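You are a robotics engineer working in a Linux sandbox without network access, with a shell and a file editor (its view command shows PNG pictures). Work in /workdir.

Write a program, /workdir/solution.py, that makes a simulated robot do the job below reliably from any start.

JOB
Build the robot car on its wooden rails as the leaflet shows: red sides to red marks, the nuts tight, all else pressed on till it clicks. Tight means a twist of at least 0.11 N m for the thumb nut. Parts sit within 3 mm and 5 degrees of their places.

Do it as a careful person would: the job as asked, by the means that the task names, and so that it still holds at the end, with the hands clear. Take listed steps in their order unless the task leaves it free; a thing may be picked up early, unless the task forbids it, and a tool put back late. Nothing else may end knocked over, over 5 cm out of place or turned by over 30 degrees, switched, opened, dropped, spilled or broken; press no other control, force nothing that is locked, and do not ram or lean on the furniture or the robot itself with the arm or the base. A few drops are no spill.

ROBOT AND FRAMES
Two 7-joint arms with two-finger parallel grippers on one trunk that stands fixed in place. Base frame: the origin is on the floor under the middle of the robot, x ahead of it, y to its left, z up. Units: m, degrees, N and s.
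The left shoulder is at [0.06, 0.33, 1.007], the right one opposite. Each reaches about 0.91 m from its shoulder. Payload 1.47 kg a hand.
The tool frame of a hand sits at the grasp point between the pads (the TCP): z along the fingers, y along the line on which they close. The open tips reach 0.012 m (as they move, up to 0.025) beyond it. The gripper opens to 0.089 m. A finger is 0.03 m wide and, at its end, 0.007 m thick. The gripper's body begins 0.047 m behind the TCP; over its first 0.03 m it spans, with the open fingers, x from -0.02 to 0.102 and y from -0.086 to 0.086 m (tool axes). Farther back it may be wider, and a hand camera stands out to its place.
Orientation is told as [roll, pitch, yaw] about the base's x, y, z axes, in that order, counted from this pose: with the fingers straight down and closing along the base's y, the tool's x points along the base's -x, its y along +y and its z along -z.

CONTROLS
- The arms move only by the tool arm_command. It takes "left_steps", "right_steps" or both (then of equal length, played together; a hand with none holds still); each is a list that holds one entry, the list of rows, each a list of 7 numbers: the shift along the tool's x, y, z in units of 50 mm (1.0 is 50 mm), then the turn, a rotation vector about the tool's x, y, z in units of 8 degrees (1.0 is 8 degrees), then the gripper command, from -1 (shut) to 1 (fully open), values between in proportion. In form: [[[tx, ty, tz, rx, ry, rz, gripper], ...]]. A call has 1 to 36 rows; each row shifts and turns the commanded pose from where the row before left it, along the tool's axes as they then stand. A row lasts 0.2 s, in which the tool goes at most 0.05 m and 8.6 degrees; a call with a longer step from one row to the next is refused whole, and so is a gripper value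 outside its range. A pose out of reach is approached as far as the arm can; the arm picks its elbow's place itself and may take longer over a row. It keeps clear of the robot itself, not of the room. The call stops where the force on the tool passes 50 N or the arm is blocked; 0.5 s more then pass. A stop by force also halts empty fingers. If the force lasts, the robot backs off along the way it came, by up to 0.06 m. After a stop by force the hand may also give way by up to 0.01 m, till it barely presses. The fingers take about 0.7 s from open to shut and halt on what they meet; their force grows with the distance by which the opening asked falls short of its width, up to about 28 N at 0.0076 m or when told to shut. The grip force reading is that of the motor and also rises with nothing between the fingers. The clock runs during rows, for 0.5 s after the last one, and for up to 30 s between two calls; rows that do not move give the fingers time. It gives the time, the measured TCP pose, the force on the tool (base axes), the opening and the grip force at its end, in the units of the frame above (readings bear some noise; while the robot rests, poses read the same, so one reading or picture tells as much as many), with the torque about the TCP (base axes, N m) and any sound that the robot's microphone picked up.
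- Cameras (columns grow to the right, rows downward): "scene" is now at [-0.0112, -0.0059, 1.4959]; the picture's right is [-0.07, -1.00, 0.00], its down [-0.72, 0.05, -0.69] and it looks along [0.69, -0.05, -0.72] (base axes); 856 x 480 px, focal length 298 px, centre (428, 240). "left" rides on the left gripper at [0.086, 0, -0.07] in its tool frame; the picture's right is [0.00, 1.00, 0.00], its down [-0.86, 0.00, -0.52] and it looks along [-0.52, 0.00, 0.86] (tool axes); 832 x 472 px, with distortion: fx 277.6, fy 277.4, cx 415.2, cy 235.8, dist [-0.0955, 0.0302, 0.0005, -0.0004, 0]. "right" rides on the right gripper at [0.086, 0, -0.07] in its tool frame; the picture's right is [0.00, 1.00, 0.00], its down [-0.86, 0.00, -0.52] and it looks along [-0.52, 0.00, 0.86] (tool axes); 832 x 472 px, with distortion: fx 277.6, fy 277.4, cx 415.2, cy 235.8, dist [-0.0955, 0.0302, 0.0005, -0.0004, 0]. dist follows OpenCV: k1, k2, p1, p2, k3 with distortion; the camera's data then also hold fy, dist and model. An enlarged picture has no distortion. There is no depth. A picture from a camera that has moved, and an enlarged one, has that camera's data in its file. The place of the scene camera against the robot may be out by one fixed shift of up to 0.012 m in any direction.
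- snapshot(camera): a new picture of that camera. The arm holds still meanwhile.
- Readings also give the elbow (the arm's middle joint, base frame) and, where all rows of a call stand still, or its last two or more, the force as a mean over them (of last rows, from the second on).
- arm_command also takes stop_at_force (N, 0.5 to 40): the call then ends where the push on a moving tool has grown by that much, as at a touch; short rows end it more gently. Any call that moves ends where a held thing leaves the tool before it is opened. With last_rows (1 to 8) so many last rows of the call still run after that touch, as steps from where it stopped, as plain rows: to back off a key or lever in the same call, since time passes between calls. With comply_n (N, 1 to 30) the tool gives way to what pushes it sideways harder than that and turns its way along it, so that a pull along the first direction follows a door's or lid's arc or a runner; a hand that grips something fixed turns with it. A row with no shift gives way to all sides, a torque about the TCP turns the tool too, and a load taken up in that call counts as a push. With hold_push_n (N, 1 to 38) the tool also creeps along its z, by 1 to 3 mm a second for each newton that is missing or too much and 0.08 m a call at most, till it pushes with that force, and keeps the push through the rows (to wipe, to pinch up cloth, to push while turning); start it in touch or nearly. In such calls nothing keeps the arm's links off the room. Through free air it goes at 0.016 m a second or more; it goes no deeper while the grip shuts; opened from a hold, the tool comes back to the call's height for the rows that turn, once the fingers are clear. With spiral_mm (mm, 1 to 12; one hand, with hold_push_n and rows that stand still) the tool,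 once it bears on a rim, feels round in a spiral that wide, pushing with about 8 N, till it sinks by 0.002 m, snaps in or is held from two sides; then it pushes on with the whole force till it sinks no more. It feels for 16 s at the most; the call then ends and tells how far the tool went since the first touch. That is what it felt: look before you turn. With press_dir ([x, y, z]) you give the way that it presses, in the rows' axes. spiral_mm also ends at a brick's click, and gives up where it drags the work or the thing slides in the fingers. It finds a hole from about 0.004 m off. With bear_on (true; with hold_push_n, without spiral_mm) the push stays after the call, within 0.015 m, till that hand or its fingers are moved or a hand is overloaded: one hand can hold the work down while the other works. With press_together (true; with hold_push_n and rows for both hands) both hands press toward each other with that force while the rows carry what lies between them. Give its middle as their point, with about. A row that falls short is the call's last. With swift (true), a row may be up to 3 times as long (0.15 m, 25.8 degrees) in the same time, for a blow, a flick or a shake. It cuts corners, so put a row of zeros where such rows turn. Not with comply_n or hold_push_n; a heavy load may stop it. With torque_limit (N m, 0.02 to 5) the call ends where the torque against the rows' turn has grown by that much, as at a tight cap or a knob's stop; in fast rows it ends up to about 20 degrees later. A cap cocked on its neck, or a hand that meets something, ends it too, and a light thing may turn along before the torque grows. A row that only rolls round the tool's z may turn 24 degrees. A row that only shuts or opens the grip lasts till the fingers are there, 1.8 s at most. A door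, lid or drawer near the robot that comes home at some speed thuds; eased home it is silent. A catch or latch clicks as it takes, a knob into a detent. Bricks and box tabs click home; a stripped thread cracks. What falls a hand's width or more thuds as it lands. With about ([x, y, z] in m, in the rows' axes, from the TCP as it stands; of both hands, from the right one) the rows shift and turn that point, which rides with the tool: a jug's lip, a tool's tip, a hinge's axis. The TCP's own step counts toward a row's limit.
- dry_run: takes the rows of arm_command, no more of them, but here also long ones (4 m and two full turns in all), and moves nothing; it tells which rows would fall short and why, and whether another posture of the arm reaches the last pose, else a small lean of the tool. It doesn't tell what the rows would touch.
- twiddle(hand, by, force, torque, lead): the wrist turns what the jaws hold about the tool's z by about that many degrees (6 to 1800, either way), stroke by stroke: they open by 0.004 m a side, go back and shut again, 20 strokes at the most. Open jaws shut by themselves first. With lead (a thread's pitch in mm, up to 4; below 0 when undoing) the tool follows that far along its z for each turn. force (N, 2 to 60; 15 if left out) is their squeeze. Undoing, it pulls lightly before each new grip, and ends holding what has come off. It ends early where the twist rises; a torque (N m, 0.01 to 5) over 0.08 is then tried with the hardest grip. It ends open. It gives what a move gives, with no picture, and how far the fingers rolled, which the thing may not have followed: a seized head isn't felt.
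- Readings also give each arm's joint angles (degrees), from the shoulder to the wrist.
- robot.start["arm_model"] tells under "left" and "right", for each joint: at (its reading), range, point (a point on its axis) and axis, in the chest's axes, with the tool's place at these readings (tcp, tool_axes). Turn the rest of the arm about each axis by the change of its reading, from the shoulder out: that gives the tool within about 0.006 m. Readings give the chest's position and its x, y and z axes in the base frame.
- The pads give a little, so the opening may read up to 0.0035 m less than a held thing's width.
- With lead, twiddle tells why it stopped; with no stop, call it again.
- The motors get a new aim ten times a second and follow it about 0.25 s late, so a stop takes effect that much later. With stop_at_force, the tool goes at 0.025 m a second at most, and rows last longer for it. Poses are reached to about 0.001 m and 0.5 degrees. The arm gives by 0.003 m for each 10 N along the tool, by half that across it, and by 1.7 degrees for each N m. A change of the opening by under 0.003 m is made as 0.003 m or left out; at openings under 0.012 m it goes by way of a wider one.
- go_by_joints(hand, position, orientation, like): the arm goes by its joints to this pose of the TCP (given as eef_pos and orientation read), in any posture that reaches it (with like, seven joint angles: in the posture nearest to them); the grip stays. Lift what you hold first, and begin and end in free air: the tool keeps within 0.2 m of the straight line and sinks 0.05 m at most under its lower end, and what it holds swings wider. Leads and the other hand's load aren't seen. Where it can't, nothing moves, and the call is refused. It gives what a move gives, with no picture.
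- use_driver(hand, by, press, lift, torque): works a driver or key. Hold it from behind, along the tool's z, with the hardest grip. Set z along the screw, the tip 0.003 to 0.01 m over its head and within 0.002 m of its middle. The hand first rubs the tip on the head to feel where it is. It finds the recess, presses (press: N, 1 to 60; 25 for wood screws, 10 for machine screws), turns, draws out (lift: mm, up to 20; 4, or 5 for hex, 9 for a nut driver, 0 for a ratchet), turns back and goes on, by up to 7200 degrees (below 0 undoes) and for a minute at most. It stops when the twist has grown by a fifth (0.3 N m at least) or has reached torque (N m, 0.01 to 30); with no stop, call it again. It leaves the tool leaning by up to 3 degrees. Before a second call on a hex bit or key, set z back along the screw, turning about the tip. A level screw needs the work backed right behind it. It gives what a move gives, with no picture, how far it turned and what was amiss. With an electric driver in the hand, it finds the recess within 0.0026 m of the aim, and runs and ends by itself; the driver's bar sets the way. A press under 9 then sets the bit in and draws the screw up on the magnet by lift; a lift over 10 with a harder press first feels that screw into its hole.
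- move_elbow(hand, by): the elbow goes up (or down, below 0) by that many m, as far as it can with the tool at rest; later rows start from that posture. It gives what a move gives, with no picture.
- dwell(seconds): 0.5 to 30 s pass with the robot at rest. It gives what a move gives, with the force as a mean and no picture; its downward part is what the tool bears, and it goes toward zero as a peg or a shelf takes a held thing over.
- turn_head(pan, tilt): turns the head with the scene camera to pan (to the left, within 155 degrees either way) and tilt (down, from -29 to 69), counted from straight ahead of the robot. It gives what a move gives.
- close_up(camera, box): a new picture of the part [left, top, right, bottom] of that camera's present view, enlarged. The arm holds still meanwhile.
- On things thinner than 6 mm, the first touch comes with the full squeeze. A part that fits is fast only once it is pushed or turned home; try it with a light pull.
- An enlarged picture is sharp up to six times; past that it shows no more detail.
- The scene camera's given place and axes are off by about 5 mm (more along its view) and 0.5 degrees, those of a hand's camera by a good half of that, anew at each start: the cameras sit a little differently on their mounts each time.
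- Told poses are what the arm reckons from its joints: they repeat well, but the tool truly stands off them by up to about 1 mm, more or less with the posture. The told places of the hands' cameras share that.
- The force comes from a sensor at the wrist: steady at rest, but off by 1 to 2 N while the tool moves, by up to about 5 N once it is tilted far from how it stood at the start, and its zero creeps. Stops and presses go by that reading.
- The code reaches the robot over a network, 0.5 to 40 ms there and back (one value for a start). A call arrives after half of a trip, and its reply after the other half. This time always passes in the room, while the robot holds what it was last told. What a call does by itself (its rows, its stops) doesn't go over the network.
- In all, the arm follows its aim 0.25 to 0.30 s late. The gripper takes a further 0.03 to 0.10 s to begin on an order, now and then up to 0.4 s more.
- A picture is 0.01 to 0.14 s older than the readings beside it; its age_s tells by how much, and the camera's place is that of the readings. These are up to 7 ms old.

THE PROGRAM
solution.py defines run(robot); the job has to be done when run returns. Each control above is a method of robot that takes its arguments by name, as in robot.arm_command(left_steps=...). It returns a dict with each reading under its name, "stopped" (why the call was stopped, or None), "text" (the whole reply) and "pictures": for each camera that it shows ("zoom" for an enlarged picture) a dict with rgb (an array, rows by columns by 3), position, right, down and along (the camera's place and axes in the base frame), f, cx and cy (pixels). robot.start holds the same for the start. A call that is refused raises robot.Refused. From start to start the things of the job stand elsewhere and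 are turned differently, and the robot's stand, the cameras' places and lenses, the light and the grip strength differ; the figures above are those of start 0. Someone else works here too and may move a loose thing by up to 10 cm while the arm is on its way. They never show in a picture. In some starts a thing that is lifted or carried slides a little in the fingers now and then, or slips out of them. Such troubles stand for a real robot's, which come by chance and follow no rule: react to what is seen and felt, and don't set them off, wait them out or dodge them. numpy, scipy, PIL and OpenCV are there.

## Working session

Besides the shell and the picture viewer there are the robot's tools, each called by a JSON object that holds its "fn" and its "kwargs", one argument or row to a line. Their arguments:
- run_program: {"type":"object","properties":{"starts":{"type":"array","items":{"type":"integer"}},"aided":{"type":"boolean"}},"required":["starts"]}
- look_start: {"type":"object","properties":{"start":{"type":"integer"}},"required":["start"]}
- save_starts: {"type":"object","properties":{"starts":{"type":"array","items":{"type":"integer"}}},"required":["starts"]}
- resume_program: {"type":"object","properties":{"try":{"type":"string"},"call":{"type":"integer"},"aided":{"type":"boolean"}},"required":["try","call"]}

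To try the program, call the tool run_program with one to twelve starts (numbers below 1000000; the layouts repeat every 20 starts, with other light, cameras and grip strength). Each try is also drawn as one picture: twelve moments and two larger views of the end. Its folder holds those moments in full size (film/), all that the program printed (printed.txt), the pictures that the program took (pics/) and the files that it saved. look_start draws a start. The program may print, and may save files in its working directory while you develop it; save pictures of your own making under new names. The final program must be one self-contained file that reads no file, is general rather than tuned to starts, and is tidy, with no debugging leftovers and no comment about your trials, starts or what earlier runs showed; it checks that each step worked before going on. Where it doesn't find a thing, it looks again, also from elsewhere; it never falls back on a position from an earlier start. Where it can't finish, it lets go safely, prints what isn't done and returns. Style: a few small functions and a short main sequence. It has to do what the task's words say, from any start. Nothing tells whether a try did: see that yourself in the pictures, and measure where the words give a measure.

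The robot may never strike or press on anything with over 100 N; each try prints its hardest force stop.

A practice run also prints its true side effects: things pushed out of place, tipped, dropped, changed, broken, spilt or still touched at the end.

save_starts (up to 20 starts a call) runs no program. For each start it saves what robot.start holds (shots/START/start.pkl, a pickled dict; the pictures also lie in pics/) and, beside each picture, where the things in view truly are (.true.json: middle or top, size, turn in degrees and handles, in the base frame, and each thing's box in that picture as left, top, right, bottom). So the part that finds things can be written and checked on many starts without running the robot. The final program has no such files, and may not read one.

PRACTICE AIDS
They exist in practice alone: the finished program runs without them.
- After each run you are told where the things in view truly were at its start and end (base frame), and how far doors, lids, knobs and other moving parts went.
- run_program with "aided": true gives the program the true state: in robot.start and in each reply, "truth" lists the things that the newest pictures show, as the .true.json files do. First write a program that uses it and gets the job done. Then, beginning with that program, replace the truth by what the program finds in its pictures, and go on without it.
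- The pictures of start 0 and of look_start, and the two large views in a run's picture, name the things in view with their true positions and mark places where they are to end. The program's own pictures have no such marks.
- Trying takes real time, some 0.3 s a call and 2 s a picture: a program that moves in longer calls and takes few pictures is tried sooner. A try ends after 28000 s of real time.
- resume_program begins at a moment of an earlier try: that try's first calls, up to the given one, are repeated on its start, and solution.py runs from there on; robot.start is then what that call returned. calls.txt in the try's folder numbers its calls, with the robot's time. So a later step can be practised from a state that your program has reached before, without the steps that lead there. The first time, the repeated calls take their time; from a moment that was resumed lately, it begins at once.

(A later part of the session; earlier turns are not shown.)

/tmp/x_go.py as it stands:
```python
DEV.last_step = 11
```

```bash
cd /workdir && cat src/see.py src/find.py
```

```text
# ---------------------------------------------------------------- seeing
# A thing in the scene is a pair: its solids and its pose.


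class View:
    """An undistorted picture with its camera's pose."""

    def __init__(self, picture, correction=np.eye(4)):
        self.rgb, self.f = picture['rgb'], picture['f']
        self.centre = np.array([picture['cx'], picture['cy']]) - 0.5
        self.size = np.array(self.rgb.shape[1::-1])
        self.told = shift(*1000 * np.asarray(picture['position']))
        axes = np.c_[picture['right'], picture['down'], picture['along']]
        self.told[:3, :3] = Rotation.from_matrix(axes).as_matrix()
        self.pose = self.told @ correction
        self.smooth = cv2.GaussianBlur(np.float32(self.rgb), (0, 0), 1.1)
        self.edge_maps = None

    def masks(self):
        return colour_masks(self)

    def pixels(self, points):
        seen = place(inv(self.pose), points)
        return seen[..., :2] / np.maximum(seen[..., 2:], 1) * self.f + self.centre

    def shows(self, points, margin=3):
        at = self.pixels(points)
        return ((at > margin) & (at < self.size - 1 - margin)).all(axis=-1)

    def edge_distance(self, pixels, angles):
        """Pixels to the nearest edge whose normal lies at about that angle."""
        if self.edge_maps is None:
            slopes = np.array([cv2.Sobel(self.smooth, cv2.CV_32F, *d) for d in ((1, 0), (0, 1))])
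            strongest = (slopes ** 2).sum(axis=0).argmax(axis=-1)
            dx, dy = np.take_along_axis(slopes, strongest[None, ..., None], -1)[..., 0]
            edges = cv2.Canny(np.int16(dx), np.int16(dy), 20, 36, L2gradient=True) > 0
            self.edge_maps = np.array([
                cv2.distanceTransform(np.uint8(~edges | (abs(np.cos(np.arctan2(dy, dx) - a)) < 0.91)),
                                      cv2.DIST_L2, 3) for a in np.arange(8) * np.pi / 8])
        u, v = np.moveaxis(np.clip(pixels.round(), 0, self.size - 1).astype(int), -1, 0)
        return self.edge_maps[np.round(angles / np.pi * 8).astype(int) % 8, v, u]


def first_hit(things, eye, rays, skip=None):
    """The depth and the colour of what each ray meets first."""
    depth, colour = np.full(len(rays), np.inf), np.full(len(rays), 'mat', object)
    for solids, pose in things:
        own_eye, own_rays = place(inv(pose), eye), rays @ pose[:3, :3]
        for solid in solids:
            if solid is not skip:
                met = solid.depth(own_eye, own_rays)
                colour[met < depth] = solid.colour
                depth = np.minimum(met, depth)
    return depth, colour


def visible_edges(view, solids, pose, others):
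    """Points where the thing's outlines should show, and their normals."""
    eye = view.pose[:3, 3]
    step = max(0.8, 6 * np.linalg.norm(eye - pose[:3, 3]) / view.f)
    lines = [solid.outline(place(inv(pose), eye), step) for solid in solids]
    owner = np.concatenate([np.full(len(line[0]), k) for k, line in enumerate(lines)])
    points = place(pose, np.vstack([line[0] for line in lines]))
    normals = np.vstack([line[1] for line in lines]) @ pose[:3, :3].T
    colour = np.array([solid.colour for solid in solids], object)[owner]
    keep = view.shows(points, 8) & (colour != 'steel')
    points, normals, owner, colour = points[keep], normals[keep], owner[keep], colour[keep]
    free = np.linalg.norm(points - eye, axis=1) - 0.6 - np.array([s.fillet for s in solids])[owner] / 2
    keep = np.ones(len(points), bool)
    for aside in (-0.5, 0.5):
        rays = unit(points + aside * normals - eye)
        depth, behind = first_hit(others, eye, rays)
        for k, solid in enumerate(solids):
            met = np.where(owner == k, np.inf, first_hit([([solid], pose)], eye, rays)[0])
            behind[met < depth] = solid.colour
            depth = np.minimum(met, depth)
        keep &= depth > free
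    keep &= behind != colour
    return points[keep], normals[keep]


def edge_offsets(view, points, normals, reach):
    """How far along its normal the picture has an edge near each point (nan: none)."""
    sight = points - view.pose[:3, 3]
    pixel = np.linalg.norm(sight, axis=1).mean() / view.f
    count = int(2 * reach / pixel) + 3
    steps = np.arange(-count, count + 1) * pixel
    across = points[:, None] + normals[:, None] * steps[:, None]
    along = 2 * pixel * unit(np.cross(normals, sight))[:, None]
    colours = sum(cv2.remap(view.smooth, np.float32(view.pixels(across + k * along)), None,
                            cv2.INTER_LINEAR, borderMode=cv2.BORDER_REPLICATE) for k in (-1, 0, 1)) / 3
    slope = np.linalg.norm(colours[:, 2:] - colours[:, :-2], axis=2) / 2
    before, middle, after = slope[:, :-2], slope[:, 1:-1], slope[:, 2:]
    peaks = np.where((middle > before) & (middle >= after) & (middle > 3), middle, 0)
    pick = np.arange(len(points)), (np.sqrt(peaks) * np.exp(-(steps[2:-2] / reach) ** 2 / 2)).argmax(axis=1)
    fine = (before - after)[pick] / (2 * (before + after - 2 * middle)[pick] - 1e-6)
    return np.where(peaks[pick] > 0, steps[2:-2][pick[1]] + pixel * fine, np.nan)


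def search(view, points, normals, axes, slack):
    """The twist about these axes, of about the size of slack, that lays the points on edges best."""
    pick = np.linspace(0, len(points) - 1, min(len(points), 200)).astype(int)
    points, normals = points[pick], normals[pick]
    flat = view.pixels(points + normals) - view.pixels(points)
    angles, scale = np.arctan2(flat[:, 1], flat[:, 0]), np.linalg.norm(flat, axis=1)
    own, dice = place(inv(axes), points), np.random.default_rng(0)
    tries = dice.uniform(-2, 2, (2500, 6)) * slack * dice.uniform(0.1, 1, (2500, 1)) ** 0.5
    for spread in (0.3, 0.15, 0.07, 0):
        turns = Rotation.from_rotvec(tries[:, 3:], degrees=True).as_matrix()
        moved = place(axes, own @ turns.transpose(0, 2, 1) + tries[:, None, :3])
        miss = np.minimum(view.edge_distance(view.pixels(moved), angles) / scale, 1.5).mean(axis=1)
        best = tries[np.argsort(miss + 0.005 * ((tries / slack) ** 2).sum(axis=1))[:20]]
        tries = np.vstack([best, np.repeat(best, 40, axis=0) + dice.normal(0, spread, (800, 6)) * slack])
    return best[0]


def fit(view, solids, pose, slack, others=(), axes=None):
    """Fit a thing's outlines to the picture. Gives its pose and the share of outline that was found.

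    slack tells how far off the given pose may be (mm, degrees) along and about the axes.
    """
    axes = pose if axes is None else axes
    slack, start, found = np.array(slack, float), inv(axes) @ pose, 0.0
    points, normals = visible_edges(view, solids, pose, others)
    if len(points) < 12:
        return pose, found
    six = search(view, points, normals, axes, slack)
    coarse = max(1, np.linalg.norm(points - view.pose[:3, 3], axis=1).mean() / view.f / 0.35)
    for reach in coarse * np.array([0.9, 0.6, 0.4, 0.3, 0.3]):
        pose = axes @ untwist(six) @ start
        points, normals = visible_edges(view, solids, pose, others)
        if len(points) < 12:
            return pose, 0.0
        offsets = edge_offsets(view, points, normals, reach)
        found, seen = np.mean(abs(offsets) < 0.35 * coarse), np.isfinite(offsets)
        arms, ways = place(inv(axes), points[seen]) - six[:3], normals[seen] @ axes[:3, :3]
        slopes = np.c_[ways, np.radians(np.cross(arms, ways))]
        weighted = slopes.T / (1 + (offsets[seen] / reach / 0.4) ** 2) / 0.25 ** 2
        six = six + np.linalg.solve(weighted @ slopes + np.diag(slack ** -2),
                                    weighted @ offsets[seen] - six / slack ** 2)
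    DEV.fitted(view, points, offsets)  # dev
    return axes @ untwist(six) @ start, found


def colour_masks(view):
    """For each colour of the kit, the pixels that may show it. The mat sets the white balance."""
    red, green, blue = np.moveaxis(view.smooth, -1, 0)
    mat = view.smooth[(blue > 1.3 * red) & (blue < 2.3 * red) & (blue > 1.1 * green)]
    gain = np.array([86, 116, 146]) / np.median(mat, axis=0) if len(mat) > 5000 else 1
    hue, pure, light = cv2.split(cv2.cvtColor(np.float32(view.smooth * gain / 255), cv2.COLOR_RGB2HSV))

    def tint(middle, spread, least, most=1.0):
        return (abs((hue - middle + 180) % 360 - 180) < spread) & (pure > least) & (pure <= most)

    masks = {'red': tint(355, 22, 0.25), 'orange': tint(27, 12, 0.52), 'yellow': tint(60, 16, 0.3),
             'green': tint(135, 38, 0.22), 'blue': tint(222, 12, 0.53),
             'white': (pure < 0.22) & (light > 0.33), 'grey': (pure < 0.22) & (light > 0.18),
             'black': (pure < 0.3) & (light < 0.47) | (light < 0.2),
             'hole': light < cv2.morphologyEx(light, cv2.MORPH_CLOSE, np.ones((25, 25))) - 0.12,
             'mat': tint(208, 14, 0.27, 0.57) | tint(38, 9, 0.25, 0.56)}
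    masks['brass'] = masks['white'] | tint(60, 30, 0.2)
    masks['spokes'] = masks['yellow'] | masks['black']
    return {colour: np.uint8(mask) if colour in ('white', 'grey', 'brass', 'black')
            else cv2.dilate(np.uint8(mask), np.ones((3, 3))) for colour, mask in masks.items()}


def blobs(view, mask, height):
    """The outline of each patch of a mask, as it would lie at this height."""
    mask = cv2.morphologyEx(mask, cv2.MORPH_OPEN, np.ones((4, 4)))
    eye, found = view.pose[:3, 3], []
    for outline in cv2.findContours(mask, cv2.RETR_LIST, cv2.CHAIN_APPROX_SIMPLE)[0]:
        if cv2.contourArea(outline, True) < -20:
            rays = np.c_[(outline[:, 0] - view.centre) / view.f, np.ones(len(outline))] @ view.pose[:3, :3].T
            found.append(np.float32(eye[:2] + rays[:, :2] * (height - eye[2]) / rays[:, 2:]))
    return found


def match(view, things, poses, reach):
    """How well the colours of these things fit the picture at the best of some poses, each shifted
    by up to reach. Gives that score, from 0 to 1, and that pose."""
    points = place(poses[0], np.vstack([place(pose, s.points) for solids, pose in things for s in solids]))
    eye, middle = view.pose[:3, 3], (points.min(axis=0) + points.max(axis=0)) / 2
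    flat = (points - eye)[:, :2] * (middle[2] - eye[2]) / (points[:, 2:] - eye[2]) + eye[:2]
    radius = np.linalg.norm(flat - middle[:2], axis=1).max() * 1.1 + 5
    cell = radius / 36
    margin = int(reach / cell) + 1
    steps = np.arange(-36 - margin, 37 + margin) * cell
    grid = middle + np.stack(np.broadcast_arrays(steps[:, None], steps, 0), axis=-1)
    seen = {colour: np.float32(cv2.remap(mask, np.float32(view.pixels(grid)), None, cv2.INTER_NEAREST))
            for colour, mask in view.masks.items()}
    rays = unit(grid[margin:-margin, margin:-margin] - eye).reshape(-1, 3)
    best = 0.0, poses[0]
    for pose in poses:
        drawn = first_hit([(solids, pose @ own) for solids, own in things], eye, rays)[1].reshape(73, 73)
        drawn[cv2.distanceTransform(np.uint8(drawn == 'mat'), cv2.DIST_L2, 3) > 1 + 4 / cell] = 'steel'
        total = weights = 0
        for colour in set(drawn.flat) - {'steel'}:
            patch = np.float32(drawn == colour)
            share = cv2.matchTemplate(seen[colour], patch, cv2.TM_CCORR) / patch.sum()
            total, weights = total + np.log(share + 0.1) * patch.sum() ** 0.4, weights + patch.sum() ** 0.4
        score, (column, row) = cv2.minMaxLoc(np.exp(total / weights) - 0.1)[1::2]
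        if score > best[0]:
            best = score, shift((row - margin) * cell, (column - margin) * cell) @ pose
    return best


def locate(view, kind, mat):
    """Where parts of this kind stand in the picture: scores and poses, the best first."""
    things = [(kind.solids + kind.stand, np.eye(4))]
    centre, found = kind.centre, []
    for outline in blobs(view, view.masks[kind.colour], mat + kind.rest + centre[2]):
        spot, size, _ = cv2.minAreaRect(outline)
        if not np.median(kind.size) / 2 < max(size) < 2 * kind.size.max() or min(size) < kind.size.min() / 3:
            continue
        pose = shift(*spot, mat + kind.rest) @ shift(*-centre[:2])
        for span, step, least in (180, 15, 0.45), (10, 2.5, 0.6):
            yaws = np.arange(-min(span, kind.alike / 2), min(span, kind.alike / 2) + 1, step)
            score, pose = match(view, things, [pose @ shift(*centre) @ turn(z=yaw) @ shift(*-centre) for yaw in yaws],
                                kind.size.max() / 3 if span > 10 else 4)
            if score < least:
                break
        else:
            found.append((score, pose))
    return sorted(found, key=lambda hit: -hit[0])


def spot_chassis(view):
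    """Rough poses of the bare chassis: the size of its orange patch tells how far away it is."""
    eye = view.pose[:3, 3]
    mask = cv2.morphologyEx(view.masks['orange'], cv2.MORPH_OPEN, np.ones((9, 9)))
    for outline in sorted(blobs(view, mask, eye[2] - 300), key=cv2.contourArea)[-1:]:
        middle, sides, angle = cv2.minAreaRect(outline)
        scale = np.sqrt(182 * 110 / np.prod(sides))
        pose = shift(*eye + scale * np.r_[middle - eye[:2], -300])
        yield from (pose @ turn(z=angle + quarter) for quarter in (0, 90, 180, 270))
```

```bash
cd /workdir && cat src/hand.py src/job.py src/dev.py dev/go.py build.py
```

```text
# ---------------------------------------------------------------- the hands

MOUNT = shift(86, 0, -70) @ turn(-24.4, -24.41, 87.55)  # a hand's camera in its tool frame, as told
OPEN = 89


class Trouble(Exception):
    """A step that did not work."""


def clicked(reply):
    return any(sound in str(reply.get('heard')) for sound in ('snap', 'click'))


def fell_short(reply):
    return any('out of reach' in key for key in reply)


class Hand:
    """One arm with its gripper and camera."""

    def __init__(self, robot, name, readings):
        self.robot, self.name, self.readings = robot, name, readings
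        self.side = 1 if name == 'left' else -1
        self.lens, self.model = robot.start['pictures'][name], robot.start['arm_model'][name]
        self.opening = OPEN
        self.correction = np.eye(4)  # from the told camera to the true one
        self.bias = np.zeros(3)  # of the TCP's reading against the steadier place of the camera
        self.aim, self.looks = self.pose, 0  # the commanded pose, and how many pictures bear it out

    def read(self, what):
        return np.array(self.readings[f'{self.name}_{what}'])

    @property
    def pose(self):
        pose = shift(*1000 * self.read('eef_pos') + self.bias)
        pose[:3, :3] = (Rotation.from_euler('xyz', self.read('orientation'), degrees=True).as_matrix()
                        @ np.diag([-1, 1, -1]))
        return pose

    @property
    def gap(self):
        return 1000 * float(self.read('finger_gap'))

    def rows(self, poses, openings=None):
        """The rows that lead from the commanded pose through these poses."""
        steps = [twist(inv(a) @ b) for a, b in zip([self.aim, *poses], poses)]
        return [[*map(float, six[:3] / 50), *map(float, six[3:] / 8), float(2 * opening / OPEN - 1)]
                for six, opening in zip(steps, openings or itertools.repeat(self.opening))]

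    def play(self, poses, openings=None, **options):
        """Run through the poses, a row each, and keep track of the commanded pose."""
        for first in range(0, len(poses), 36):
            way = [self.aim, *poses[first:first + 36]]
            rows = self.rows(way[1:], openings and openings[first:])
            reply = self.robot.arm_command(**{self.name + '_steps': [rows]}, **options)
            self.readings.update(reply)
            DEV.reply(self, reply, options)  # dev
            self.aim = way[-1]
            if 'lies on the row' in str(reply['stopped']):
                fine = [a @ untwist(k / 20 * twist(inv(a) @ b)) for a, b in zip(way, way[1:]) for k in range(21)]
                self.aim = min(fine, key=lambda pose: np.linalg.norm(twist(inv(pose) @ self.pose)))
            elif reply['stopped'] or fell_short(reply) or 'hold_push_n' in options:
                self.aim, self.looks = self.pose, 0
            if reply['stopped'] or fell_short(reply):
                break
        return reply

    def way(self, poses, stride=45.0, swing=7.5):
        """Even steps along the straight lines through these poses."""
        way = []
        for start, end in zip([self.aim, *poses], poses):
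            six = twist(inv(start) @ end)
            count = int(np.ceil(max(np.linalg.norm(six[:3]) / stride, np.linalg.norm(six[3:]) / swing)))
            way += [start @ untwist(six * (k + 1) / count) for k in range(count)]
        return way

    def move(self, *poses, stride=45.0, settle=0, **options):
        if np.linalg.norm((poses[-1] - self.aim)[:3, 3]) > 100:
            self.looks = 0
        return self.play(self.way(poses, stride) + [poses[-1]] * settle or [self.aim], **options)

    def go(self, *poses, **options):
        """A move that has to reach its end."""
        reply = self.move(*poses, **options)
        if reply['stopped'] or fell_short(reply):
            raise Trouble(reply['stopped'] or f'the {self.name} arm does not reach that far')

    def press(self, way, force, rows=6, **options):
        """Push with this force along a way in the base frame; tells whether something clicked."""
        way = [float(v) for v in self.aim[:3, :3].T @ unit(np.array(way, float))]
        return clicked(self.play([self.aim] * rows, hold_push_n=force, press_dir=way, **options))

    def grip(self, opening):
        self.opening = min(opening, OPEN)
        self.play([self.aim] * 2)

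    def look(self, centre, radius):
        """An enlarged picture that shows this much about a point."""
        x, y, depth = place(inv(self.aim @ MOUNT @ self.correction), centre)
        lens, spread = self.lens, (x * x + y * y) / depth ** 2
        scale = lens['f'] * (1 + lens['dist'][0] * spread + lens['dist'][1] * spread ** 2) / depth
        size = np.array(lens['rgb'].shape[1::-1])
        half = np.clip(radius * lens['f'] / depth / size[1], 1 / 12, 1 / 2) * size
        middle = np.clip([lens['cx'] + x * scale, lens['cy'] + y * scale], half, size - half)
        reply = self.robot.close_up(camera=self.name, box=[int(v) for v in (*middle - half, *middle + half)])
        view = View(reply['pictures']['zoom'], self.correction)
        view.tool = view.told @ inv(MOUNT)
        view.hand = [(fingers(self.gap) + linkage(self.gap), view.tool)]
        self.looks += 1
        DEV.drift = twist(inv(self.aim) @ view.tool)  # dev
        self.bias += (view.tool - self.pose)[:3, 3] / min(self.looks, 3)
        self.aim = self.aim @ untwist(twist(inv(self.aim) @ view.tool) / min(self.looks, 3))
        DEV.view(self, view)  # dev
        return view

    def turn_round(self):
        """Roll the wrist, the way its last joint allows, till the camera is on the far side."""
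        sense = np.sign(np.dot(self.model['axis'][6], self.model['tool_axes'][2]))
        angle, joint = twist(inv(self.aim) @ leaning(0))[5], self.read('joint angles')[6]
        angle = min((angle - 360, angle, angle + 360), key=lambda a: abs(joint + sense * a))
        self.play([self.aim @ turn(z=angle * k / 12) for k in range(1, 13)])

    def calibrate(self):
        """Find where the camera truly sits, from its picture of the fingers."""
        for opening, slack in (60, 4), (24, 0.5):
            self.grip(opening)
            view = self.look(place(self.aim, [0, 0, 8]), 27)
            seen, found = fit(view, fingers(self.gap), view.tool, [slack] * 3 + [0.15] * 3,
                              [(linkage(self.gap), view.tool)])
            self.correction = inv(MOUNT) @ inv(seen) @ view.pose
            DEV.log('calibrate', self.name, twist(self.correction), found)  # dev


# ---------------------------------------------------------------- the job

CLEAR = 95  # above the mat, a part passes over everything
DECK_SEAT = shift(17, 0, 36)
STEPS = ([(LEFT_MOTOR, shift(49.6, 35, 0)), (RIGHT_MOTOR, shift(49.6, -35, 0))]
         + [(STRAP, shift(39.1, 35 * s, 1)) for s in SIDES]
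         + [(PACK, shift(-17, 0, 2)), (DRIVER, shift(-52, 0, 3.3)), (LIGHTS, shift(-84.2, 0, 2))]
         + [(SPACER, shift(x, y, 0)) for x, y in STUDS] + [(DECK, DECK_SEAT)]
         + [(NUT, shift(x, y, 39)) for x, y in STUDS]
         + [(RECEIVER, DECK_SEAT @ shift(-14, 0, 5)), (ANTENNA, DECK_SEAT @ shift(48, 0, 5))]
         + [(LEFT_WHEEL, shift(57.1, 70.5, 11.2)), (RIGHT_WHEEL, shift(57.1, -70.5, 11.2))])


class Job:
    def __init__(self, robot):
        readings = dict(robot.start)
        self.hands = {1: Hand(robot, 'left', readings), -1: Hand(robot, 'right', readings)}
        self.car = None
        self.frame = list(CHASSIS)  # the solids by which the car is measured
        self.built = []  # the other solids on it

    @property
    def mat(self):
        return self.car[2, 3] - RAILS

    def add(self, kind, seat):
        (self.frame if kind is DECK else self.built).extend(solid.moved(seat) for solid in kind.solids)

    # ---- getting about

    def travel(self, hand, pose, **options):
        """Go to a pose by way of a height that clears everything."""
        height = max(self.mat + CLEAR + 25, pose[2, 3])
        hand.go(at_height(hand.aim, max(height, hand.aim[2, 3])), at_height(pose, height), pose, **options)

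    def lookout(self, hand, aside=(0, 0)):
        x, y, z = self.car[:3, 3] if self.car is not None else (700, 0, 790)
        return shift(x - 75 + aside[0], y + (250 + aside[1]) * hand.side, z + 205) @ leaning(20)

    def park(self, hand, aside=(0, 0)):
        pose = self.lookout(hand, aside)
        if np.linalg.norm(twist(inv(pose) @ hand.aim)) > 10:
            hand.go(at_height(hand.aim, max(hand.aim[2, 3], pose[2, 3] - 70)), pose, settle=1)

    def survey(self, hand, aside=(0, 0)):
        """A picture of this hand's side of the mat."""
        self.park(hand, aside)
        return hand.look(hand.aim[:3, 3] + [60, -70 * hand.side, -240], 185)

    def get_ready(self):
        for hand in self.hands.values():
            hand.go(shift(470, -100 + 260 * hand.side, 1050) @ leaning(0, 180))
        for hand in self.hands.values():
            hand.turn_round()
            self.park(hand)
            hand.calibrate()
            hand.grip(OPEN)
        self.find_car(self.hands.values())
        hand = self.hands[-1]
        self.travel(hand, self.car @ shift(-50, 0, 110) @ leaning(25), settle=2)
        view = hand.look(self.car[:3, 3], 100)
        car, found = self.fit_car(view, self.car, [2, 2, 3, 0.05, 0.05, 0.5])
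        DEV.log('car', view.n, twist(car), found)  # dev
        self.car = level(car) if found > 0.55 else self.car

    # ---- finding things

    def fit_car(self, view, car, slack, others=(), axes=np.eye(4)):
        return fit(view, self.frame, level(car), slack, [*view.hand, (self.built, car), *others], car @ axes)

    def find_car(self, hands):
        for aside, hand in itertools.product([(0, 0), (0, -80), (-60, 40), (60, -40)], hands):
            view, things = self.survey(hand, aside), [(self.frame + self.built, np.eye(4))]
            if self.car is None:
                score, car = match(view, things, list(spot_chassis(view)) or [np.eye(4)], 10)
            else:
                score, car = match(view, things, [self.car @ turn(z=yaw) for yaw in range(-24, 25, 6)], 120)
                score, car = match(view, things, [car @ turn(z=yaw) for yaw in range(-4, 5, 2)], 15)
            car, found = self.fit_car(view, car, [3, 3, 8 if self.car is None else 0.3, 0.05, 0.05, 1.5])
            DEV.log('car', view.n, hand.name, score, twist(car), found)  # dev
            if score > 0.4 and found > 0.6:
                self.car = level(car)
                return
        raise Trouble('the car is not to be seen')

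    def candidates(self, kind, side):
        """Likely places of such a part, from ever new viewpoints."""
        for aside in (0, 0), (50, -30), (-50, 60):
            hits = []
            for hand in self.hands.values():
                for score, pose in locate(self.survey(hand, aside), kind, self.mat):
                    x, y, _ = place(inv(self.car), pose[:3, 3])
                    if score > 0.7 and y * hand.side > 0 and (abs(x) > 95 or abs(y) > 90):
                        hits.append((score + 0.05 * (hand.side == side), hand, pose))
            hits = sorted(hits, key=lambda hit: -hit[0])[:3]
            DEV.log('find', kind.name, *[f'{s:.2f}({p[0, 3]:.0f},{p[1, 3]:.0f},{heading(p):.0f})' for s, _, p in hits])  # dev
            yield from (hit[1:] for hit in hits)

    def close_look(self, hand, kind, pose, slack):
        """Measure a loose part from over it; gives its pose, or None if it isn't there."""
        view = hand.look(place(pose, kind.centre), kind.size.max() / 2 + 14)
        seen, found = fit(view, kind.solids + kind.stand, pose,
                          [slack, slack, 0.7, 0.1, 0.1, slack if kind.alike else 0.01], view.hand)
        DEV.log(' look', view.n, twist(seen), found)  # dev
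        return level(seen) if found > 0.75 else None

    def find(self, kind, side):
        """Bring a hand over such a part; gives the hand and the part's pose."""
        for hand, pose in self.candidates(kind, side):
            if abs(heading(pose)) > 60:
                continue
            hand.opening = min(kind.width + 30, OPEN)
            self.travel(hand, lifted(pose @ kind.grasp, 70), settle=2)
            pose = self.close_look(hand, kind, pose, 3)
            if pose is not None:
                return hand, pose
            self.park(hand)
        raise Trouble(f'no {kind.name} is to be seen')

    # ---- handling

    def pick(self, hand, kind, pose):
        """Take the part; gives its pose in the hand."""
        hand.opening = min(kind.width + 16, OPEN)
        hand.go(lifted(pose @ kind.grasp, 24), stride=15, settle=2)
        pose = self.close_look(hand, kind, pose, 1)
        if pose is None:
            raise Trouble(f'the {kind.name} has moved')
        hand.go(lifted(pose @ kind.grasp, 20), pose @ kind.grasp, stride=5, settle=1, stop_at_force=8)
        hand.grip(max(0, kind.width - 12))
        DEV.log('  gripped', hand.gap, hand.read('grip_force'), hand.read('wrist_force'), (hand.pose - hand.aim)[:3, 3])  # dev
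        if abs(hand.gap - kind.width) > 3.5:
            raise Trouble(f'the {kind.name} is not in the fingers')
        hand.go(lifted(hand.aim, 16), stride=5)
        return inv(kind.grasp)

    def sight(self, hand, kind, held, seat, slack):
        """Measure the held part and the car in one picture. Gives the part's pose in the hand
        and whether the car was seen."""
        view = hand.look(place(hand.aim @ held, kind.centre), max(40, kind.size[0] / 2 + 10))
        pads = view.tool @ shift(z=tip_reach(kind.width) - 5)
        pose, found = fit(view, kind.solids, view.tool @ held, np.array([0.7, 0.25, 0.7, 0.3, 1.5, 0.4]) * slack,
                          view.hand + [(self.frame + self.built, self.car)], pads)
        car, seen = self.fit_car(view, self.car, [slack, slack, 0.7, 0.1, 0.1, 0.3], [(kind.solids, pose)], seat)
        DEV.log('  sight', view.n, 'slid', twist(inv(held) @ inv(view.tool) @ pose), found, 'car', twist(car), seen, 'off', twist(inv(car @ seat) @ pose))  # dev
        if found < 0.6:
            raise Trouble(f'the {kind.name} is not seen in the fingers')
        if seen > 0.55:
            self.car = car
        return inv(view.tool) @ pose, seen > 0.55

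    def goal(self, kind, held, seat, short=0.0, aside=(0, 0)):
        """The hand's pose that holds the part so far short of its seat."""
        across = np.eye(3)[abs(kind.back) < 0.5]
        return self.car @ seat @ shift(*kind.back * short + aside @ across) @ inv(held)

    def line_up(self, hand, kind, held, seat):
        """Bring the held part just before its first touch with the car; gives its pose in the hand."""
        for _ in range(3):
            near = self.goal(kind, held, seat, kind.depth + 3)
            rise = max(self.mat + CLEAR - (near @ held)[2, 3] - kind.centre[2] + kind.size[2] / 2, 8)
            self.travel(hand, lifted(near, rise), stride=30, settle=2)
            held, seen = self.sight(hand, kind, held, seat, 2)
            if seen:
                near = self.goal(kind, held, seat, kind.depth + 3)
                hand.go(lifted(near, rise), near, stride=10, settle=2)
                held, seen = self.sight(hand, kind, held, seat, 1)
            if seen:
                return held
            self.park(hand)
            self.find_car([self.hands[-hand.side]])
        raise Trouble('the car is not seen under the hand')

    def enter(self, hand, kind, held, seat):
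        """Start the part in its place. Where it lands on the rim, look and aim anew."""
        for aside in (0, 0), (0, 0), (-0.4, 0), (0, 0.4), (0.4, 0), (0, -0.4), (-0.5, -0.5), (0.5, 0.5):
            hand.go(self.goal(kind, held, seat, kind.depth + 2, aside), stride=3)
            end = self.goal(kind, held, seat, kind.depth - 4, aside)
            reply = hand.move(end, stride=0.8, settle=1, stop_at_force=2.5)
            if reply['stopped'] and kind.clicks:
                hand.press(-self.car[:3, :3] @ kind.back, 9, rows=4)
            short = twist(inv(self.car @ seat) @ hand.pose @ held)[:3]
            DEV.log('  short', short, aside)  # dev
            if short @ kind.back < kind.depth - 2.2:
                return held
            hand.go(shift(*kind.back * 2.5) @ hand.aim, settle=2)
            held, _ = self.sight(hand, kind, held, seat, 1)
        raise Trouble(f'the {kind.name} does not go in')

    def set_in(self, hand, kind, held, seat):
        way = -self.car[:3, :3] @ kind.back
        if kind.clicks:
            for force in 14, 22, 30, 36:
                click = hand.press(way, force, **DEV.press)
                DEV.log('  short', twist(inv(self.car @ seat) @ hand.pose @ held))  # dev
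                if click:
                    break
        else:
            left = twist(inv(self.car @ seat) @ hand.aim @ held)[2]
            hand.move(lifted(hand.aim, -left + 2), stride=4, stop_at_force=6)
            hand.move(lifted(hand.aim, -3.5), stride=1, stop_at_force=4)
            DEV.log('  short', twist(inv(self.car @ seat) @ hand.pose @ held))  # dev

    def let_go(self, hand, kind):
        hand.grip(kind.width + 7)
        hand.go(lifted(hand.aim, 45), stride=12, settle=2)

    def check(self, hand, kind, seat):
        view = hand.look(place(self.car @ seat, kind.centre), max(45, kind.size[0] / 2 + 10))
        car, seen = self.fit_car(view, self.car, [1, 1, 0.7, 0.1, 0.1, 0.3], [(kind.solids, self.car @ seat)], seat)
        pose, found = fit(view, kind.solids, car @ seat, [0.7, 0.7, 1.5, 1, 1, 1], view.hand + [(self.frame + self.built, car)])
        DEV.log('  check', view.n, twist(inv(car @ seat) @ pose), found, 'car', twist(car), seen)  # dev

    def do(self, kind, seat):
        for attempt in range(4):
            try:
                hand, pose = self.find(kind, np.sign(seat[1, 3]))
                held = self.pick(hand, kind, pose)
                held = self.line_up(hand, kind, held, seat)
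                held = self.enter(hand, kind, held, seat)
                self.set_in(hand, kind, held, seat)
                self.let_go(hand, kind)
                self.check(hand, kind, seat)
                return self.add(kind, seat)
            except Trouble as trouble:
                DEV.log('TROUBLE', kind.name, trouble)  # dev
                if 'left the tool' in str(trouble):
                    hand.grip(OPEN); hand.play([hand.aim] * 3); hand.look(hand.aim[:3, 3] - [0, 0, 150], 110)
                    self.find_car(self.hands.values())
                    return
                if any(hand.read('grip_force') > 8 for hand in self.hands.values()):
                    raise
                self.find_car(self.hands.values())
        raise Trouble('too many attempts')


def run(robot):
    job = Job(robot)
    job.get_ready()
    for kind, seat in STEPS:
        job.do(kind, seat)
import time, pickle
from PIL import Image
np.set_printoptions(precision=2, suppress=True, linewidth=200)
class DEV:
    n = 0; last = None; clock = 0; quiet = False; t0 = time.time(); lines = []
    @staticmethod
    def log(*a):
        with open('log.txt', 'a') as f: print(f'[{DEV.clock:.0f}]', *[np.round(x, 2) if isinstance(x, float) else x for x in a], file=f)
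    @staticmethod
    def reply(hand, r, options):
        DEV.clock = r['clock']
        extra = {k: v for k, v in r.items() if not k.startswith(('left_', 'right_', 'chest', 'head', 'text', 'pict', 'clock', 'stopped', 'truth', 'arm_model')) and 'joints allow' not in k and 'so far' not in k}
        if ('hold_push_n' in options or 'torque_limit' in options or extra or r['stopped']) and not DEV.quiet:
            DEV.log('   ', hand.name[0], {k: v for k, v in options.items() if k not in ('press_dir', 'about')}, hand.pose[:3, 3], 'F', hand.read('wrist_force'), 'T', hand.read('wrist_torque'), 'gap', hand.gap, (r['stopped'] or '')[8:75], extra)
    @staticmethod
    def view(hand, view):
        DEV.n += 1; view.n = DEV.n; view.marks = view.rgb.copy()
        pickle.dump(dict(jpg=cv2.imencode('.png', view.rgb)[1], f=view.f, centre=view.centre, told=view.told, pose=view.pose, gap=getattr(hand, 'gap', 0), hand=getattr(hand, 'name', 'scene')), open(f'v{view.n:03d}.pkl', 'wb'))
    @staticmethod
    def fitted(view, points, offsets):
        if not hasattr(view, 'marks'): return
        for (u, v), o in zip(view.pixels(points), offsets):
            cv2.circle(view.marks, (int(round(u)), int(round(v))), 1, (255, 0, 255) if abs(o) < .35 else (0, 255, 0), -1)
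        if hasattr(view, 'n'): Image.fromarray(view.marks).save(f'v{view.n:03d}.jpg', quality=88)
    press = {}; calls = 0; first = 0; last_step = 99; state = None; hook = None
    @staticmethod
    def save(job, k):
        st = dict(call=DEV.calls, car=job.car.tolist(), hands={s: dict(correction=h.correction.tolist(), opening=h.opening, bias=h.bias.tolist(), aim=h.aim.tolist(), lens={a: h.lens[a] for a in ('f', 'cx', 'cy', 'dist')}, model=h.model) for s, h in job.hands.items()}, extra=getattr(job, 'dev_extra', None))
        pickle.dump(st, open(f'state{k}.pkl', 'wb'))
        DEV.log(f'=== {k} call {DEV.calls} wall {time.time() - DEV.t0:.0f}')
class Counting:
    def __init__(self, robot):
        self.robot, self.Refused, self.start = robot, robot.Refused, dict(robot.start)
    def __getattr__(self, name):
        def call(**kw):
            DEV.calls += 1
            return getattr(self.robot, name)(**kw)
        return call
def run(robot):
    robot = Counting(robot)
    st = DEV.state
    if st:
        DEV.calls = st['call']
        robot.start['pictures'] = {n: dict(st['hands'][s]['lens'], rgb=np.zeros((472, 832, 3))) for s, n in ((1, 'left'), (-1, 'right'))}
        robot.start['arm_model'] = {n: st['hands'][s]['model'] for s, n in ((1, 'left'), (-1, 'right'))}
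        if 'left_eef_pos' not in robot.start: robot.start.update({k: v for k, v in robot.dwell(seconds=0.5).items() if k != 'pictures'})
    job = Job(robot)
    if st:
        job.car = np.array(st['car'])
        for s, h in job.hands.items():
            h.correction, h.opening, h.bias = np.array(st['hands'][s]['correction']), st['hands'][s]['opening'], np.array(st['hands'][s]['bias'])
            h.aim = np.array(st['hands'][s].get('aim', h.pose))
        for kind, seat in STEPS[:DEV.first]: job.add(kind, seat)
    else:
        job.get_ready()
    if DEV.hook: return DEV.hook(job)
    try:
        for k, (kind, seat) in enumerate(STEPS):
            if DEV.first <= k:
                DEV.save(job, k)
                if k > DEV.last_step: break
                job.do(kind, seat)
    except Trouble as t:
        print('FAILED', k, kind.name, t); DEV.log('FAILED', k, kind.name, t)
# usage: go.py LAST [rundir FIRST] [extra.py ...]  -> builds solution.py for a (resumed) dev run
import sys,pickle,subprocess
a=[x for x in sys.argv[1:] if not x.endswith('.py')]; extra=[x for x in sys.argv[1:] if x.endswith('.py')]
s=f'DEV.last_step = {a[0]}\n'
if len(a)>1:
    st=pickle.load(open(f'runs/{a[1]}/state{a[2]}.pkl','rb'))
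    s+=f'from numpy import array\nDEV.first = {int(a[2].rstrip("abcdefgh"))}\nDEV.state = {st!r}\n'
    print('resume',a[1],'call',st['call'])
open('/tmp/x_go.py','w').write(s)
subprocess.run(['python3','build.py','/tmp/x_go.py',*extra])
import sys,re
final='final' in sys.argv
names=['geom','kit','see','find','hand','job']
extra=[a for a in sys.argv[1:] if a!='final']
src=''.join(open(f'src/{n}.py').read() for n in names)
if final: src=''.join(l for l in src.splitlines(True) if not l.rstrip().endswith('# dev'))
else: src+='\n\n'+open('src/dev.py').read()+''.join('\n\n'+open(e).read() for e in extra)
open('solution.py','w').write(src)
compile(src,'solution.py','exec')
```

```bash
cd /workdir && grep -n "===\|short\|TROUBLE" runs/011_start4/log.txt | cut -c1-150 | head -50; echo; grep "===\|short\|hold_push" runs/011_start3/log.txt | cut -c1-190
```

```text
7:[25] === 0 call 19 wall 14
14:[48]   short [-0.14  0.17  4.75] (0, 0)
15:[50]   short [ 0.33 -0.11  0.07 -0.12 -0.07 -0.01]
17:[53] === 1 call 41 wall 36
25:[75]   short [0.77 0.38 7.88] (0, 0)
28:[80]   short [0.71 0.68 7.84] (0, 0)
31:[84]   short [0.71 0.6  9.45] (-0.4, 0)
34:[89]   short [0.75 0.59 9.03] (0, 0.4)
37:[94]   short [1.03 0.54 9.14] (0.4, 0)
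40:[99]   short [ 1.09 -0.14  8.19] (0, -0.4)
43:[103]   short [-0.08 -0.53  9.25] (-0.5, -0.5)
46:[107]   short [1.21 0.31 9.25] (0.5, 0.5)
48:[108] TROUBLE right motor the right motor does not go in

[27] === 0 call 19 wall 15
[50]   short [0.02 0.03 5.18] (0, 0)
[52]   short [ 0.49 -0.27  0.11  0.07 -0.12  0.02]
[55] === 1 call 41 wall 37
[76]   short [ 0.05 -0.17  5.28] (0, 0)
[79]   short [ 0.45  0.01  0.18 -0.1   0.13  0.15]
[82] === 2 call 62 wall 58
[119]   short [-0.54  0.32  3.51] (0, 0)
[121]     l {'hold_push_n': 14} [755.47 -21.63 825.96] F [-6.2  2.9 12.6] T [ 0.11  0.28 -0.04] gap 30.7  {}
[121]   short [ 0.61 -0.75  0.52 -0.06 -0.06  0.  ]
[123]     l {'hold_push_n': 22} [755.37 -21.43 825.96] F [-11.7   6.7  22.5] T [ 0.22  0.36 -0.03] gap 30.7  {'heard': 'snap'}
[123]   short [ 0.79 -0.55  0.54 -0.06 -0.46  0.1 ]
[126] === 3 call 93 wall 93
[151]   short [-0.02  0.08  4.24] (0, 0)
[153]     r {'hold_push_n': 14} [755.14 -89.19 825.4 ] F [-7.7 -3.  13.9] T [-0.18  0.37 -0.03] gap 30.7  {}
[153]   short [ 0.35  0.71  0.24 -0.04  0.08  0.1 ]
[154]     r {'hold_push_n': 22} [755.14 -89.39 825.2 ] F [-12.   -4.5  21.8] T [-0.27  0.35 -0.05] gap 30.7  {'heard': 'snap'}
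[154]   short [ 0.71  0.57  0.07  0.05 -0.42  0.05]
[158] === 4 call 115 wall 121
[181]     r {'hold_push_n': 9} [698.49 -54.33 828.84] F [-3.4 -2.5  6.8] T [-0.01  0.13  0.01] gap 55.9  {}
[181]   short [-0.3  -0.1   5.15] (0, 0)
[182]     r {'hold_push_n': 14} [698.79 -54.43 825.74] F [-6.9 -3.7 13.1] T [-0.1   0.2  -0.01] gap 55.9  {}
[182]   short [ 0.07 -0.2   2.06  0.18 -0.04 -0.06]
[184]     r {'hold_push_n': 22} [699.09 -54.03 820.64] F [-6.9 -3.9 17. ] T [-0.17  0.21 -0.05] gap 55.9  {'heard': 'snap'}
[184]   short [ 0.64  0.2  -3.02  0.18 -0.44 -0.06]
[188] === 5 call 137 wall 150
[212]     l {'hold_push_n': 9} [663.83 -55.56 819.55] F [-3.9  2.4  7.7] T [ 0.11  0.1  -0.03] gap 42.2  {}
[212]   short [ 0.01 -0.74 -0.22] (0, 0)
[213]     l {'hold_push_n': 14} [663.93 -55.86 818.85] F [-8.2  3.7 14.8] T [ 0.09  0.38 -0.05] gap 42.2  {}
[213]   short [ 0.17 -1.09 -0.91 -0.26  0.09 -0.01]
[215]     l {'hold_push_n': 22} [664.13 -55.86 818.75] F [-11.7   7.4  22.3] T [ 0.26  0.32 -0.04] gap 42.2  {'heard': 'snap'}
[215]   short [ 0.42 -1.09 -1.   -0.25 -0.01 -0.01]
[219] === 6 call 159 wall 178
[251]   short [ 0.53 -0.19  3.08] (0, 0)
[253]     r {'hold_push_n': 14} [636.98 -54.46 816.32] F [-4.6 -2.5 13.5] T [-0.24  0.14  0.01] gap 75.9  {}
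[253]   short [ 1.45  0.56 -0.82 -0.28 -0.12  0.26]
[255]     r {'hold_push_n': 22} [636.98 -54.46 816.32] F [-10.1  -5.8  22.9] T [-0.26  0.16  0.03] gap 75.9  {'heard': 'snap'}
[255]   short [ 1.56  0.56 -0.82 -0.28 -0.32  0.16]
[258] === 7 call 184 wall 214
[281]   short [-0.8  -0.47 45.16] (0, 0)
[284]   short [-0.2  -0.56 32.46 -0.15  0.22  0.18]
[287] === 8 call 206 wall 234
[307]   short [-0.51 -0.33 46.99] (0, 0)
[311]   short [-0.62  0.24 -2.31 -0.29  0.11  0.12]
[314] === 9 call 227 wall 257
[334]   short [-0.42 -0.05 45.91] (0, 0)
[338]   short [-0.64 -0.03  0.43  0.02  0.16  0.01]
[341] === 10 call 248 wall 278
[361]   short [ 0.02 -0.   48.84] (0, 0)
[366]   short [-1.24 -0.15 46.4 ] (0, 0)
[370]   short [-0.78  0.19 -0.4  -0.1   0.13 -0.19]
[373] === 11 call 273 wall 304
```

```bash
cd /workdir && ls runs/011_start3 | head -150 | tr '\n' ' '; tail -22 runs/011_start3/log.txt | cut -c1-220; cat dev/mont.py dev/loadv.py
```

```text
calls.txt film film.png log.txt pics printed.txt solution.py state0.pkl state1.pkl state10.pkl state11.pkl state2.pkl state3.pkl state4.pkl state5.pkl state6.pkl state7.pkl state8.pkl state9.pkl v001.jpg v001.pkl v002.jpg v002.pkl v003.jpg v003.pkl v004.jpg v004.pkl v005.jpg v005.pkl v006.jpg v006.pkl v007.pkl v008.pkl v009.jpg v009.pkl v010.jpg v010.pkl v011.jpg v011.pkl v012.jpg v012.pkl v013.jpg v013.pkl v014.pkl v015.pkl v016.jpg v016.pkl v017.jpg v017.pkl v018.jpg v018.pkl v019.jpg v019.pkl v020.jpg v020.pkl v021.pkl v022.pkl v023.jpg v023.pkl v024.jpg v024.pkl v025.pkl v026.pkl v027.jpg v027.pkl v028.jpg v028.pkl v029.jpg v029.pkl v030.jpg v030.pkl v031.jpg v031.pkl v032.pkl v033.pkl v034.jpg v034.pkl v035.jpg v035.pkl v036.jpg v036.pkl v037.jpg v037.pkl v038.jpg v038.pkl v039.pkl v040.pkl v041.jpg v041.pkl v042.jpg v042.pkl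 v043.jpg v043.pkl v044.jpg v044.pkl v045.jpg v045.pkl v046.pkl v047.pkl v048.jpg v048.pkl v049.jpg v049.pkl v050.jpg v050.pkl v051.jpg v051.pkl v052.jpg v052.pkl v053.pkl v054.pkl v055.pkl v056.pkl v057.jpg v057.pkl v058.jpg v058.pkl v059.jpg v059.pkl v060.jpg v060.pkl v061.jpg v061.pkl v062.pkl v063.pkl v064.jpg v064.pkl v065.jpg v065.pkl v066.jpg v066.pkl v067.jpg v067.pkl v068.jpg v068.pkl v069.pkl v070.pkl v071.jpg v071.pkl v072.jpg v072.pkl v073.jpg v073.pkl v074.jpg v074.pkl v075.jpg v075.pkl v076.pkl v077.pkl v078.jpg [353]   gripped 11.8 27.8 [0.  0.6 0.1] [ 0.39 -0.07 -0.32]
[357]   sight 87 slid [-0.65 -0.09  0.08 -0.03  0.24  0.02] 0.94 car [719.81 -54.27 783.6    0.03  -0.04   0.04] 0.93 off [-0.17 -1.39 62.08 -0.04  0.27 -0.23]
[359]   sight 88 slid [ 0.05 -0.01 -0.1  -0.01 -0.17  0.01] 1.0 car [719.98 -54.29 783.29   0.06  -0.05   0.02] 0.94 off [ 0.81  0.14 53.31 -0.06 -0.4   0.3 ]
[361]     r {'stop_at_force': 2.5} [669.17 -99.25 884.69] F [ 0.4  0.3 -0.1] T [-0.04  0.05  0.  ] gap 11.8 in row 6 (right hand): the force on the tool changed by as much as  {}
[361]   short [ 0.02 -0.   48.84] (0, 0)
[363]   sight 89 slid [ 0.04 -0.02 -0.07 -0.01 -0.09  0.01] 1.0 car [719.71 -54.34 783.48   0.07  -0.05   0.02] 0.99 off [ 0.19 -0.03 51.44 -0.09 -0.02 -0.2 ]
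[366]   short [-1.24 -0.15 46.4 ] (0, 0)
[370]   short [-0.78  0.19 -0.4  -0.1   0.13 -0.19]
[373]   check 90 [-0.1   0.26 -0.37 -0.43 -0.15 -0.02] 1.0 car [719.77 -54.42 783.12   0.    -0.05  -0.05] 0.96
[373] === 11 call 273 wall 304
[376] find upper deck 0.95(776,236,0)
[378]  look 93 [775.56 234.04 763.07  -0.01   0.06  -0.09] 0.95
[380]  look 94 [775.39 234.15 762.99   0.     0.03  -0.1 ] 0.93
[384]   gripped 30.3 27.8 [ 0.5 -0.1  0.4] [-0.08 -0.34  0.32]
[389]   sight 95 slid [-0.65 -0.01 -6.05 -0.09  3.22 -0.06] 0.92 car [719.71 -54.34 783.48   0.     0.     0.02] 0.0 off [ 0.15 -0.55 19.11 -0.07  2.96 -0.19]
[391] car 96 right 0.81 [720.16 -54.97 784.02   0.12   0.02  -0.12] 0.94
[395]   sight 97 slid [-0.01  0.01 -0.11  0.09 -0.07 -0.01] 0.92 car [720.16 -54.97 784.02   0.     0.    -0.12] 0.0 off [ 0.17  0.05 25.04  0.23  0.05  0.39]
[398] car 98 right 0.81 [720.23 -55.18 784.25   0.11   0.02  -0.11] 0.93
[402]   sight 99 slid [-0.01 -0.02 -0.02 -0.05  0.06  0.02] 0.91 car [720.23 -55.18 784.25   0.     0.    -0.11] 0.0 off [ 0.01 -0.27 25.19 -0.14  0.26 -0.06]
[404] car 100 right 0.82 [720.13 -55.14 784.3    0.11   0.02  -0.13] 0.93
[404] TROUBLE upper deck the car is not seen under the hand
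[404] FAILED 11 upper deck the car is not seen under the hand
import sys
from PIL import Image
# usage: mont.py out cols scale rot files...
out,cols,sc,rot=sys.argv[1],int(sys.argv[2]),float(sys.argv[3]),int(sys.argv[4])
ims=[Image.open(f).convert('RGB').rotate(rot,expand=True) for f in sys.argv[5:]]
w,h=int(max(i.width for i in ims)*sc),int(max(i.height for i in ims)*sc)
W=Image.new('RGB',(w*cols,h*((len(ims)+cols-1)//cols)))
for k,i in enumerate(ims): W.paste(i.resize((int(i.width*sc),int(i.height*sc)),Image.LANCZOS),((k%cols)*w,(k//cols)*h))
W.save(out)
import pickle, cv2, numpy as np, sys
sys.path.insert(0,'/workdir')
def load(path, S):
    d=pickle.load(open(path,'rb'))
    t=d['told']
    pic=dict(rgb=cv2.imdecode(d['jpg'],1),f=d['f'],cx=d['centre'][0]+.5,cy=d['centre'][1]+.5,position=t[:3,3]/1000,right=t[:3,0],down=t[:3,1],along=t[:3,2])
    v=S.View(pic,np.linalg.inv(t)@d['pose'])
    v.tool=v.told@np.linalg.inv(S.MOUNT); v.gap=d['gap']; v.side=d['hand']; v.marks=v.rgb.copy()
    return v
```

```bash
cd /workdir && python3 dev/mont.py /tmp/m.png 2 0.9 180 runs/011_start3/v094.jpg runs/011_start3/v095.jpg runs/011_start3/v096.jpg runs/011_start3/v097.jpg; sed -n 17,48p runs/011_start4/log.txt | cut -c1-200; for s in 5 6 7; do grep "sight" runs/011_start$s/log.txt | tail -3 | cut -c1-100; done
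```

```text
[53] === 1 call 41 wall 36
[56] find right motor 0.96(620,-192,-2)
[60]  look 16 [ 619.99 -191.07  750.67   -0.01   -0.01    0.07] 1.0
[62]  look 17 [ 619.67 -191.25  750.51   -0.     -0.01    0.08] 1.0
[65]   gripped 18.9 28.1 [ 0.1  0.7 -0.2] [ 0.79 -0.08  0.64]
[70]   sight 18 slid [-0.71  0.08 -0.79  0.05 -0.1   0.09] 0.98 car [717.27 -56.33 783.61  -0.02  -0.01   0.04] 0.96 off [-1.42 -1.3  60.87 -0.01 -0.1  -0.03]
[72]   sight 19 slid [0.03 0.   0.06 0.01 0.05 0.05] 0.99 car [717.12 -56.54 783.72   0.02  -0.02   0.09] 0.89 off [ 0.43 -0.04 11.74 -0.05 -0.05 -0.01]
[75]     r {'stop_at_force': 2.5} [754.63 -91.09 831.75] F [-0.9  0.3  1.2] T [-0.07 -0.11 -0.03] gap 18.9 in row 8 (right hand): the force on the tool changed by as much as  {}
[75]   short [0.77 0.38 7.88] (0, 0)
[77]   sight 20 slid [ 0.03 -0.02  0.05  0.01 -0.07  0.01] 1.0 car [717.06 -56.47 783.36   0.02  -0.02   0.03] 0.92 off [ 0.61  0.15 10.15 -0.04 -0.1   0.06]
[80]     r {'stop_at_force': 2.5} [754.23 -90.76 831.23] F [0.2 0.5 0.5] T [-0.09 -0.06 -0.02] gap 18.9 in row 9 (right hand): the force on the tool changed by as much as  {}
[80]   short [0.71 0.68 7.84] (0, 0)
[81]   sight 21 slid [ 0.    0.   -0.    0.01 -0.04  0.01] 0.99 car [717.27 -56.26 783.5    0.03  -0.02  -0.  ] 0.92 off [ 0.69  0.36 10.02 -0.05 -0.46  0.04]
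[84]     r {'stop_at_force': 2.5} [754.48 -90.63 833.01] F [0.1 0.7 0. ] T [-0.09 -0.02 -0.04] gap 18.9 in row 5 (right hand): the force on the tool changed by as much as  {}
[84]   short [0.71 0.6  9.45] (-0.4, 0)
[85]   sight 22 slid [-0.02 -0.   -0.01  0.02  0.03 -0.01] 0.99 car [717.28 -56.29 783.36   0.02  -0.02   0.05] 0.92 off [ 0.64  0.32 11.35 -0.03 -0.44 -0.02]
[89]     r {'stop_at_force': 2.5} [754.59 -90.62 832.45] F [0.  0.8 0.2] T [-0.09 -0.03 -0.05] gap 18.9 in row 5 (right hand): the force on the tool changed by as much as  {}
[89]   short [0.75 0.59 9.03] (0, 0.4)
[91]   sight 23 slid [-0.02  0.01 -0.03  0.01  0.04  0.02] 0.99 car [717.03 -56.26 783.47   0.03  -0.02   0.03] 0.94 off [ 0.6   0.42 12.23 -0.02 -0.37  0.04]
[94]     r {'stop_at_force': 2.5} [754.91 -90.74 832.79] F [0.3 0.3 0.3] T [-0.06  0.   -0.03] gap 18.9 in row 8 (right hand): the force on the tool changed by as much as  {}
[94]   short [1.03 0.54 9.14] (0.4, 0)
[95]   sight 24 slid [ 0.05  0.    0.07  0.01 -0.08  0.  ] 0.99 car [717.18 -56.26 783.58   0.02  -0.02   0.09] 0.97 off [ 0.71  0.68 11.08  0.08  0.03 -0.03]
[99]     r {'stop_at_force': 2.5} [755.11 -91.37 831.89] F [-0.1  0.6  0.1] T [-0.11 -0.06 -0.04] gap 18.9 in row 8 (right hand): the force on the tool changed by as much as  {}
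[99]   short [ 1.09 -0.14  8.19] (0, -0.4)
[100]   sight 25 slid [ 0.02  0.01  0.03  0.01 -0.03  0.01] 0.97 car [717.27 -56.44 783.58   0.02  -0.02   0.07] 0.97 off [ 0.82 -0.14 10.21  0.07  0.01  0.  ]
[103]     r {'stop_at_force': 2.5} [754.   -91.97 832.92] F [-0.1  0.4  0.3] T [-0.07 -0.04 -0.03] gap 18.9 in row 6 (right hand): the force on the tool changed by as much as  {}
[103]   short [-0.08 -0.53  9.25] (-0.5, -0.5)
[104]   sight 26 slid [-0.05  0.   -0.08 -0.01  0.07 -0.02] 0.99 car [717.26 -56.34 783.46   0.02  -0.02   0.07] 0.91 off [-0.31 -0.92 11.35  0.08  0.07 -0.02]
[107]     r {'stop_at_force': 2.5} [755.4  -91.03 832.9 ] F [0.1 0.6 0.1] T [-0.09 -0.02 -0.04] gap 18.9 in row 7 (right hand): the force on the tool changed by as much as  {}
[107]   short [1.21 0.31 9.25] (0.5, 0.5)
[108]   sight 27 slid [ 0.05 -0.    0.07 -0.01 -0.11  0.02] 1.0 car [717.41 -56.39 783.48   0.02  -0.02   0.08] 0.96 off [ 0.99  0.45 11.3   0.09 -0.04  0.  ]
[108] TROUBLE right motor the right motor does not go in
[392]   sight 93 slid [ 1.01 -0.06 -0.51 -0.16  0.42 -0.34] 0.85 car [719.18 -55.75 783.62   0.     
[398]   sight 95 slid [ 0.05  0.    0.   -0.01  0.04  0.04] 0.85 car [719.11 -56.8  783.88   0.     
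[406]   sight 97 slid [-0.01  0.   -0.02  0.    0.01  0.02] 0.85 car [719.17 -56.83 783.95   0.     
[402]   sight 96 slid [-0.18  0.1   0.01  0.38 -0.18  0.16] 0.86 car [719.65 -55.31 783.23   0.     
[409]   sight 98 slid [ 0.01 -0.01 -0.01  0.02  0.02  0.  ] 0.86 car [719.89 -55.91 783.6    0.     
[415]   sight 100 slid [-0.01 -0.   -0.03  0.02  0.01  0.01] 0.86 car [719.84 -55.94 783.64   0.    
[397]   sight 94 slid [-0.69  0.05 -0.17  0.26  0.01  0.12] 0.86 car [719.37 -54.72 783.89   0.     
[404]   sight 96 slid [-0.02  0.01 -0.02  0.01 -0.   -0.02] 0.86 car [718.78 -55.99 783.95   0.     
[410]   sight 98 slid [-0.   -0.   -0.01 -0.    0.01  0.01] 0.85 car [718.85 -55.88 783.98   0.     
```

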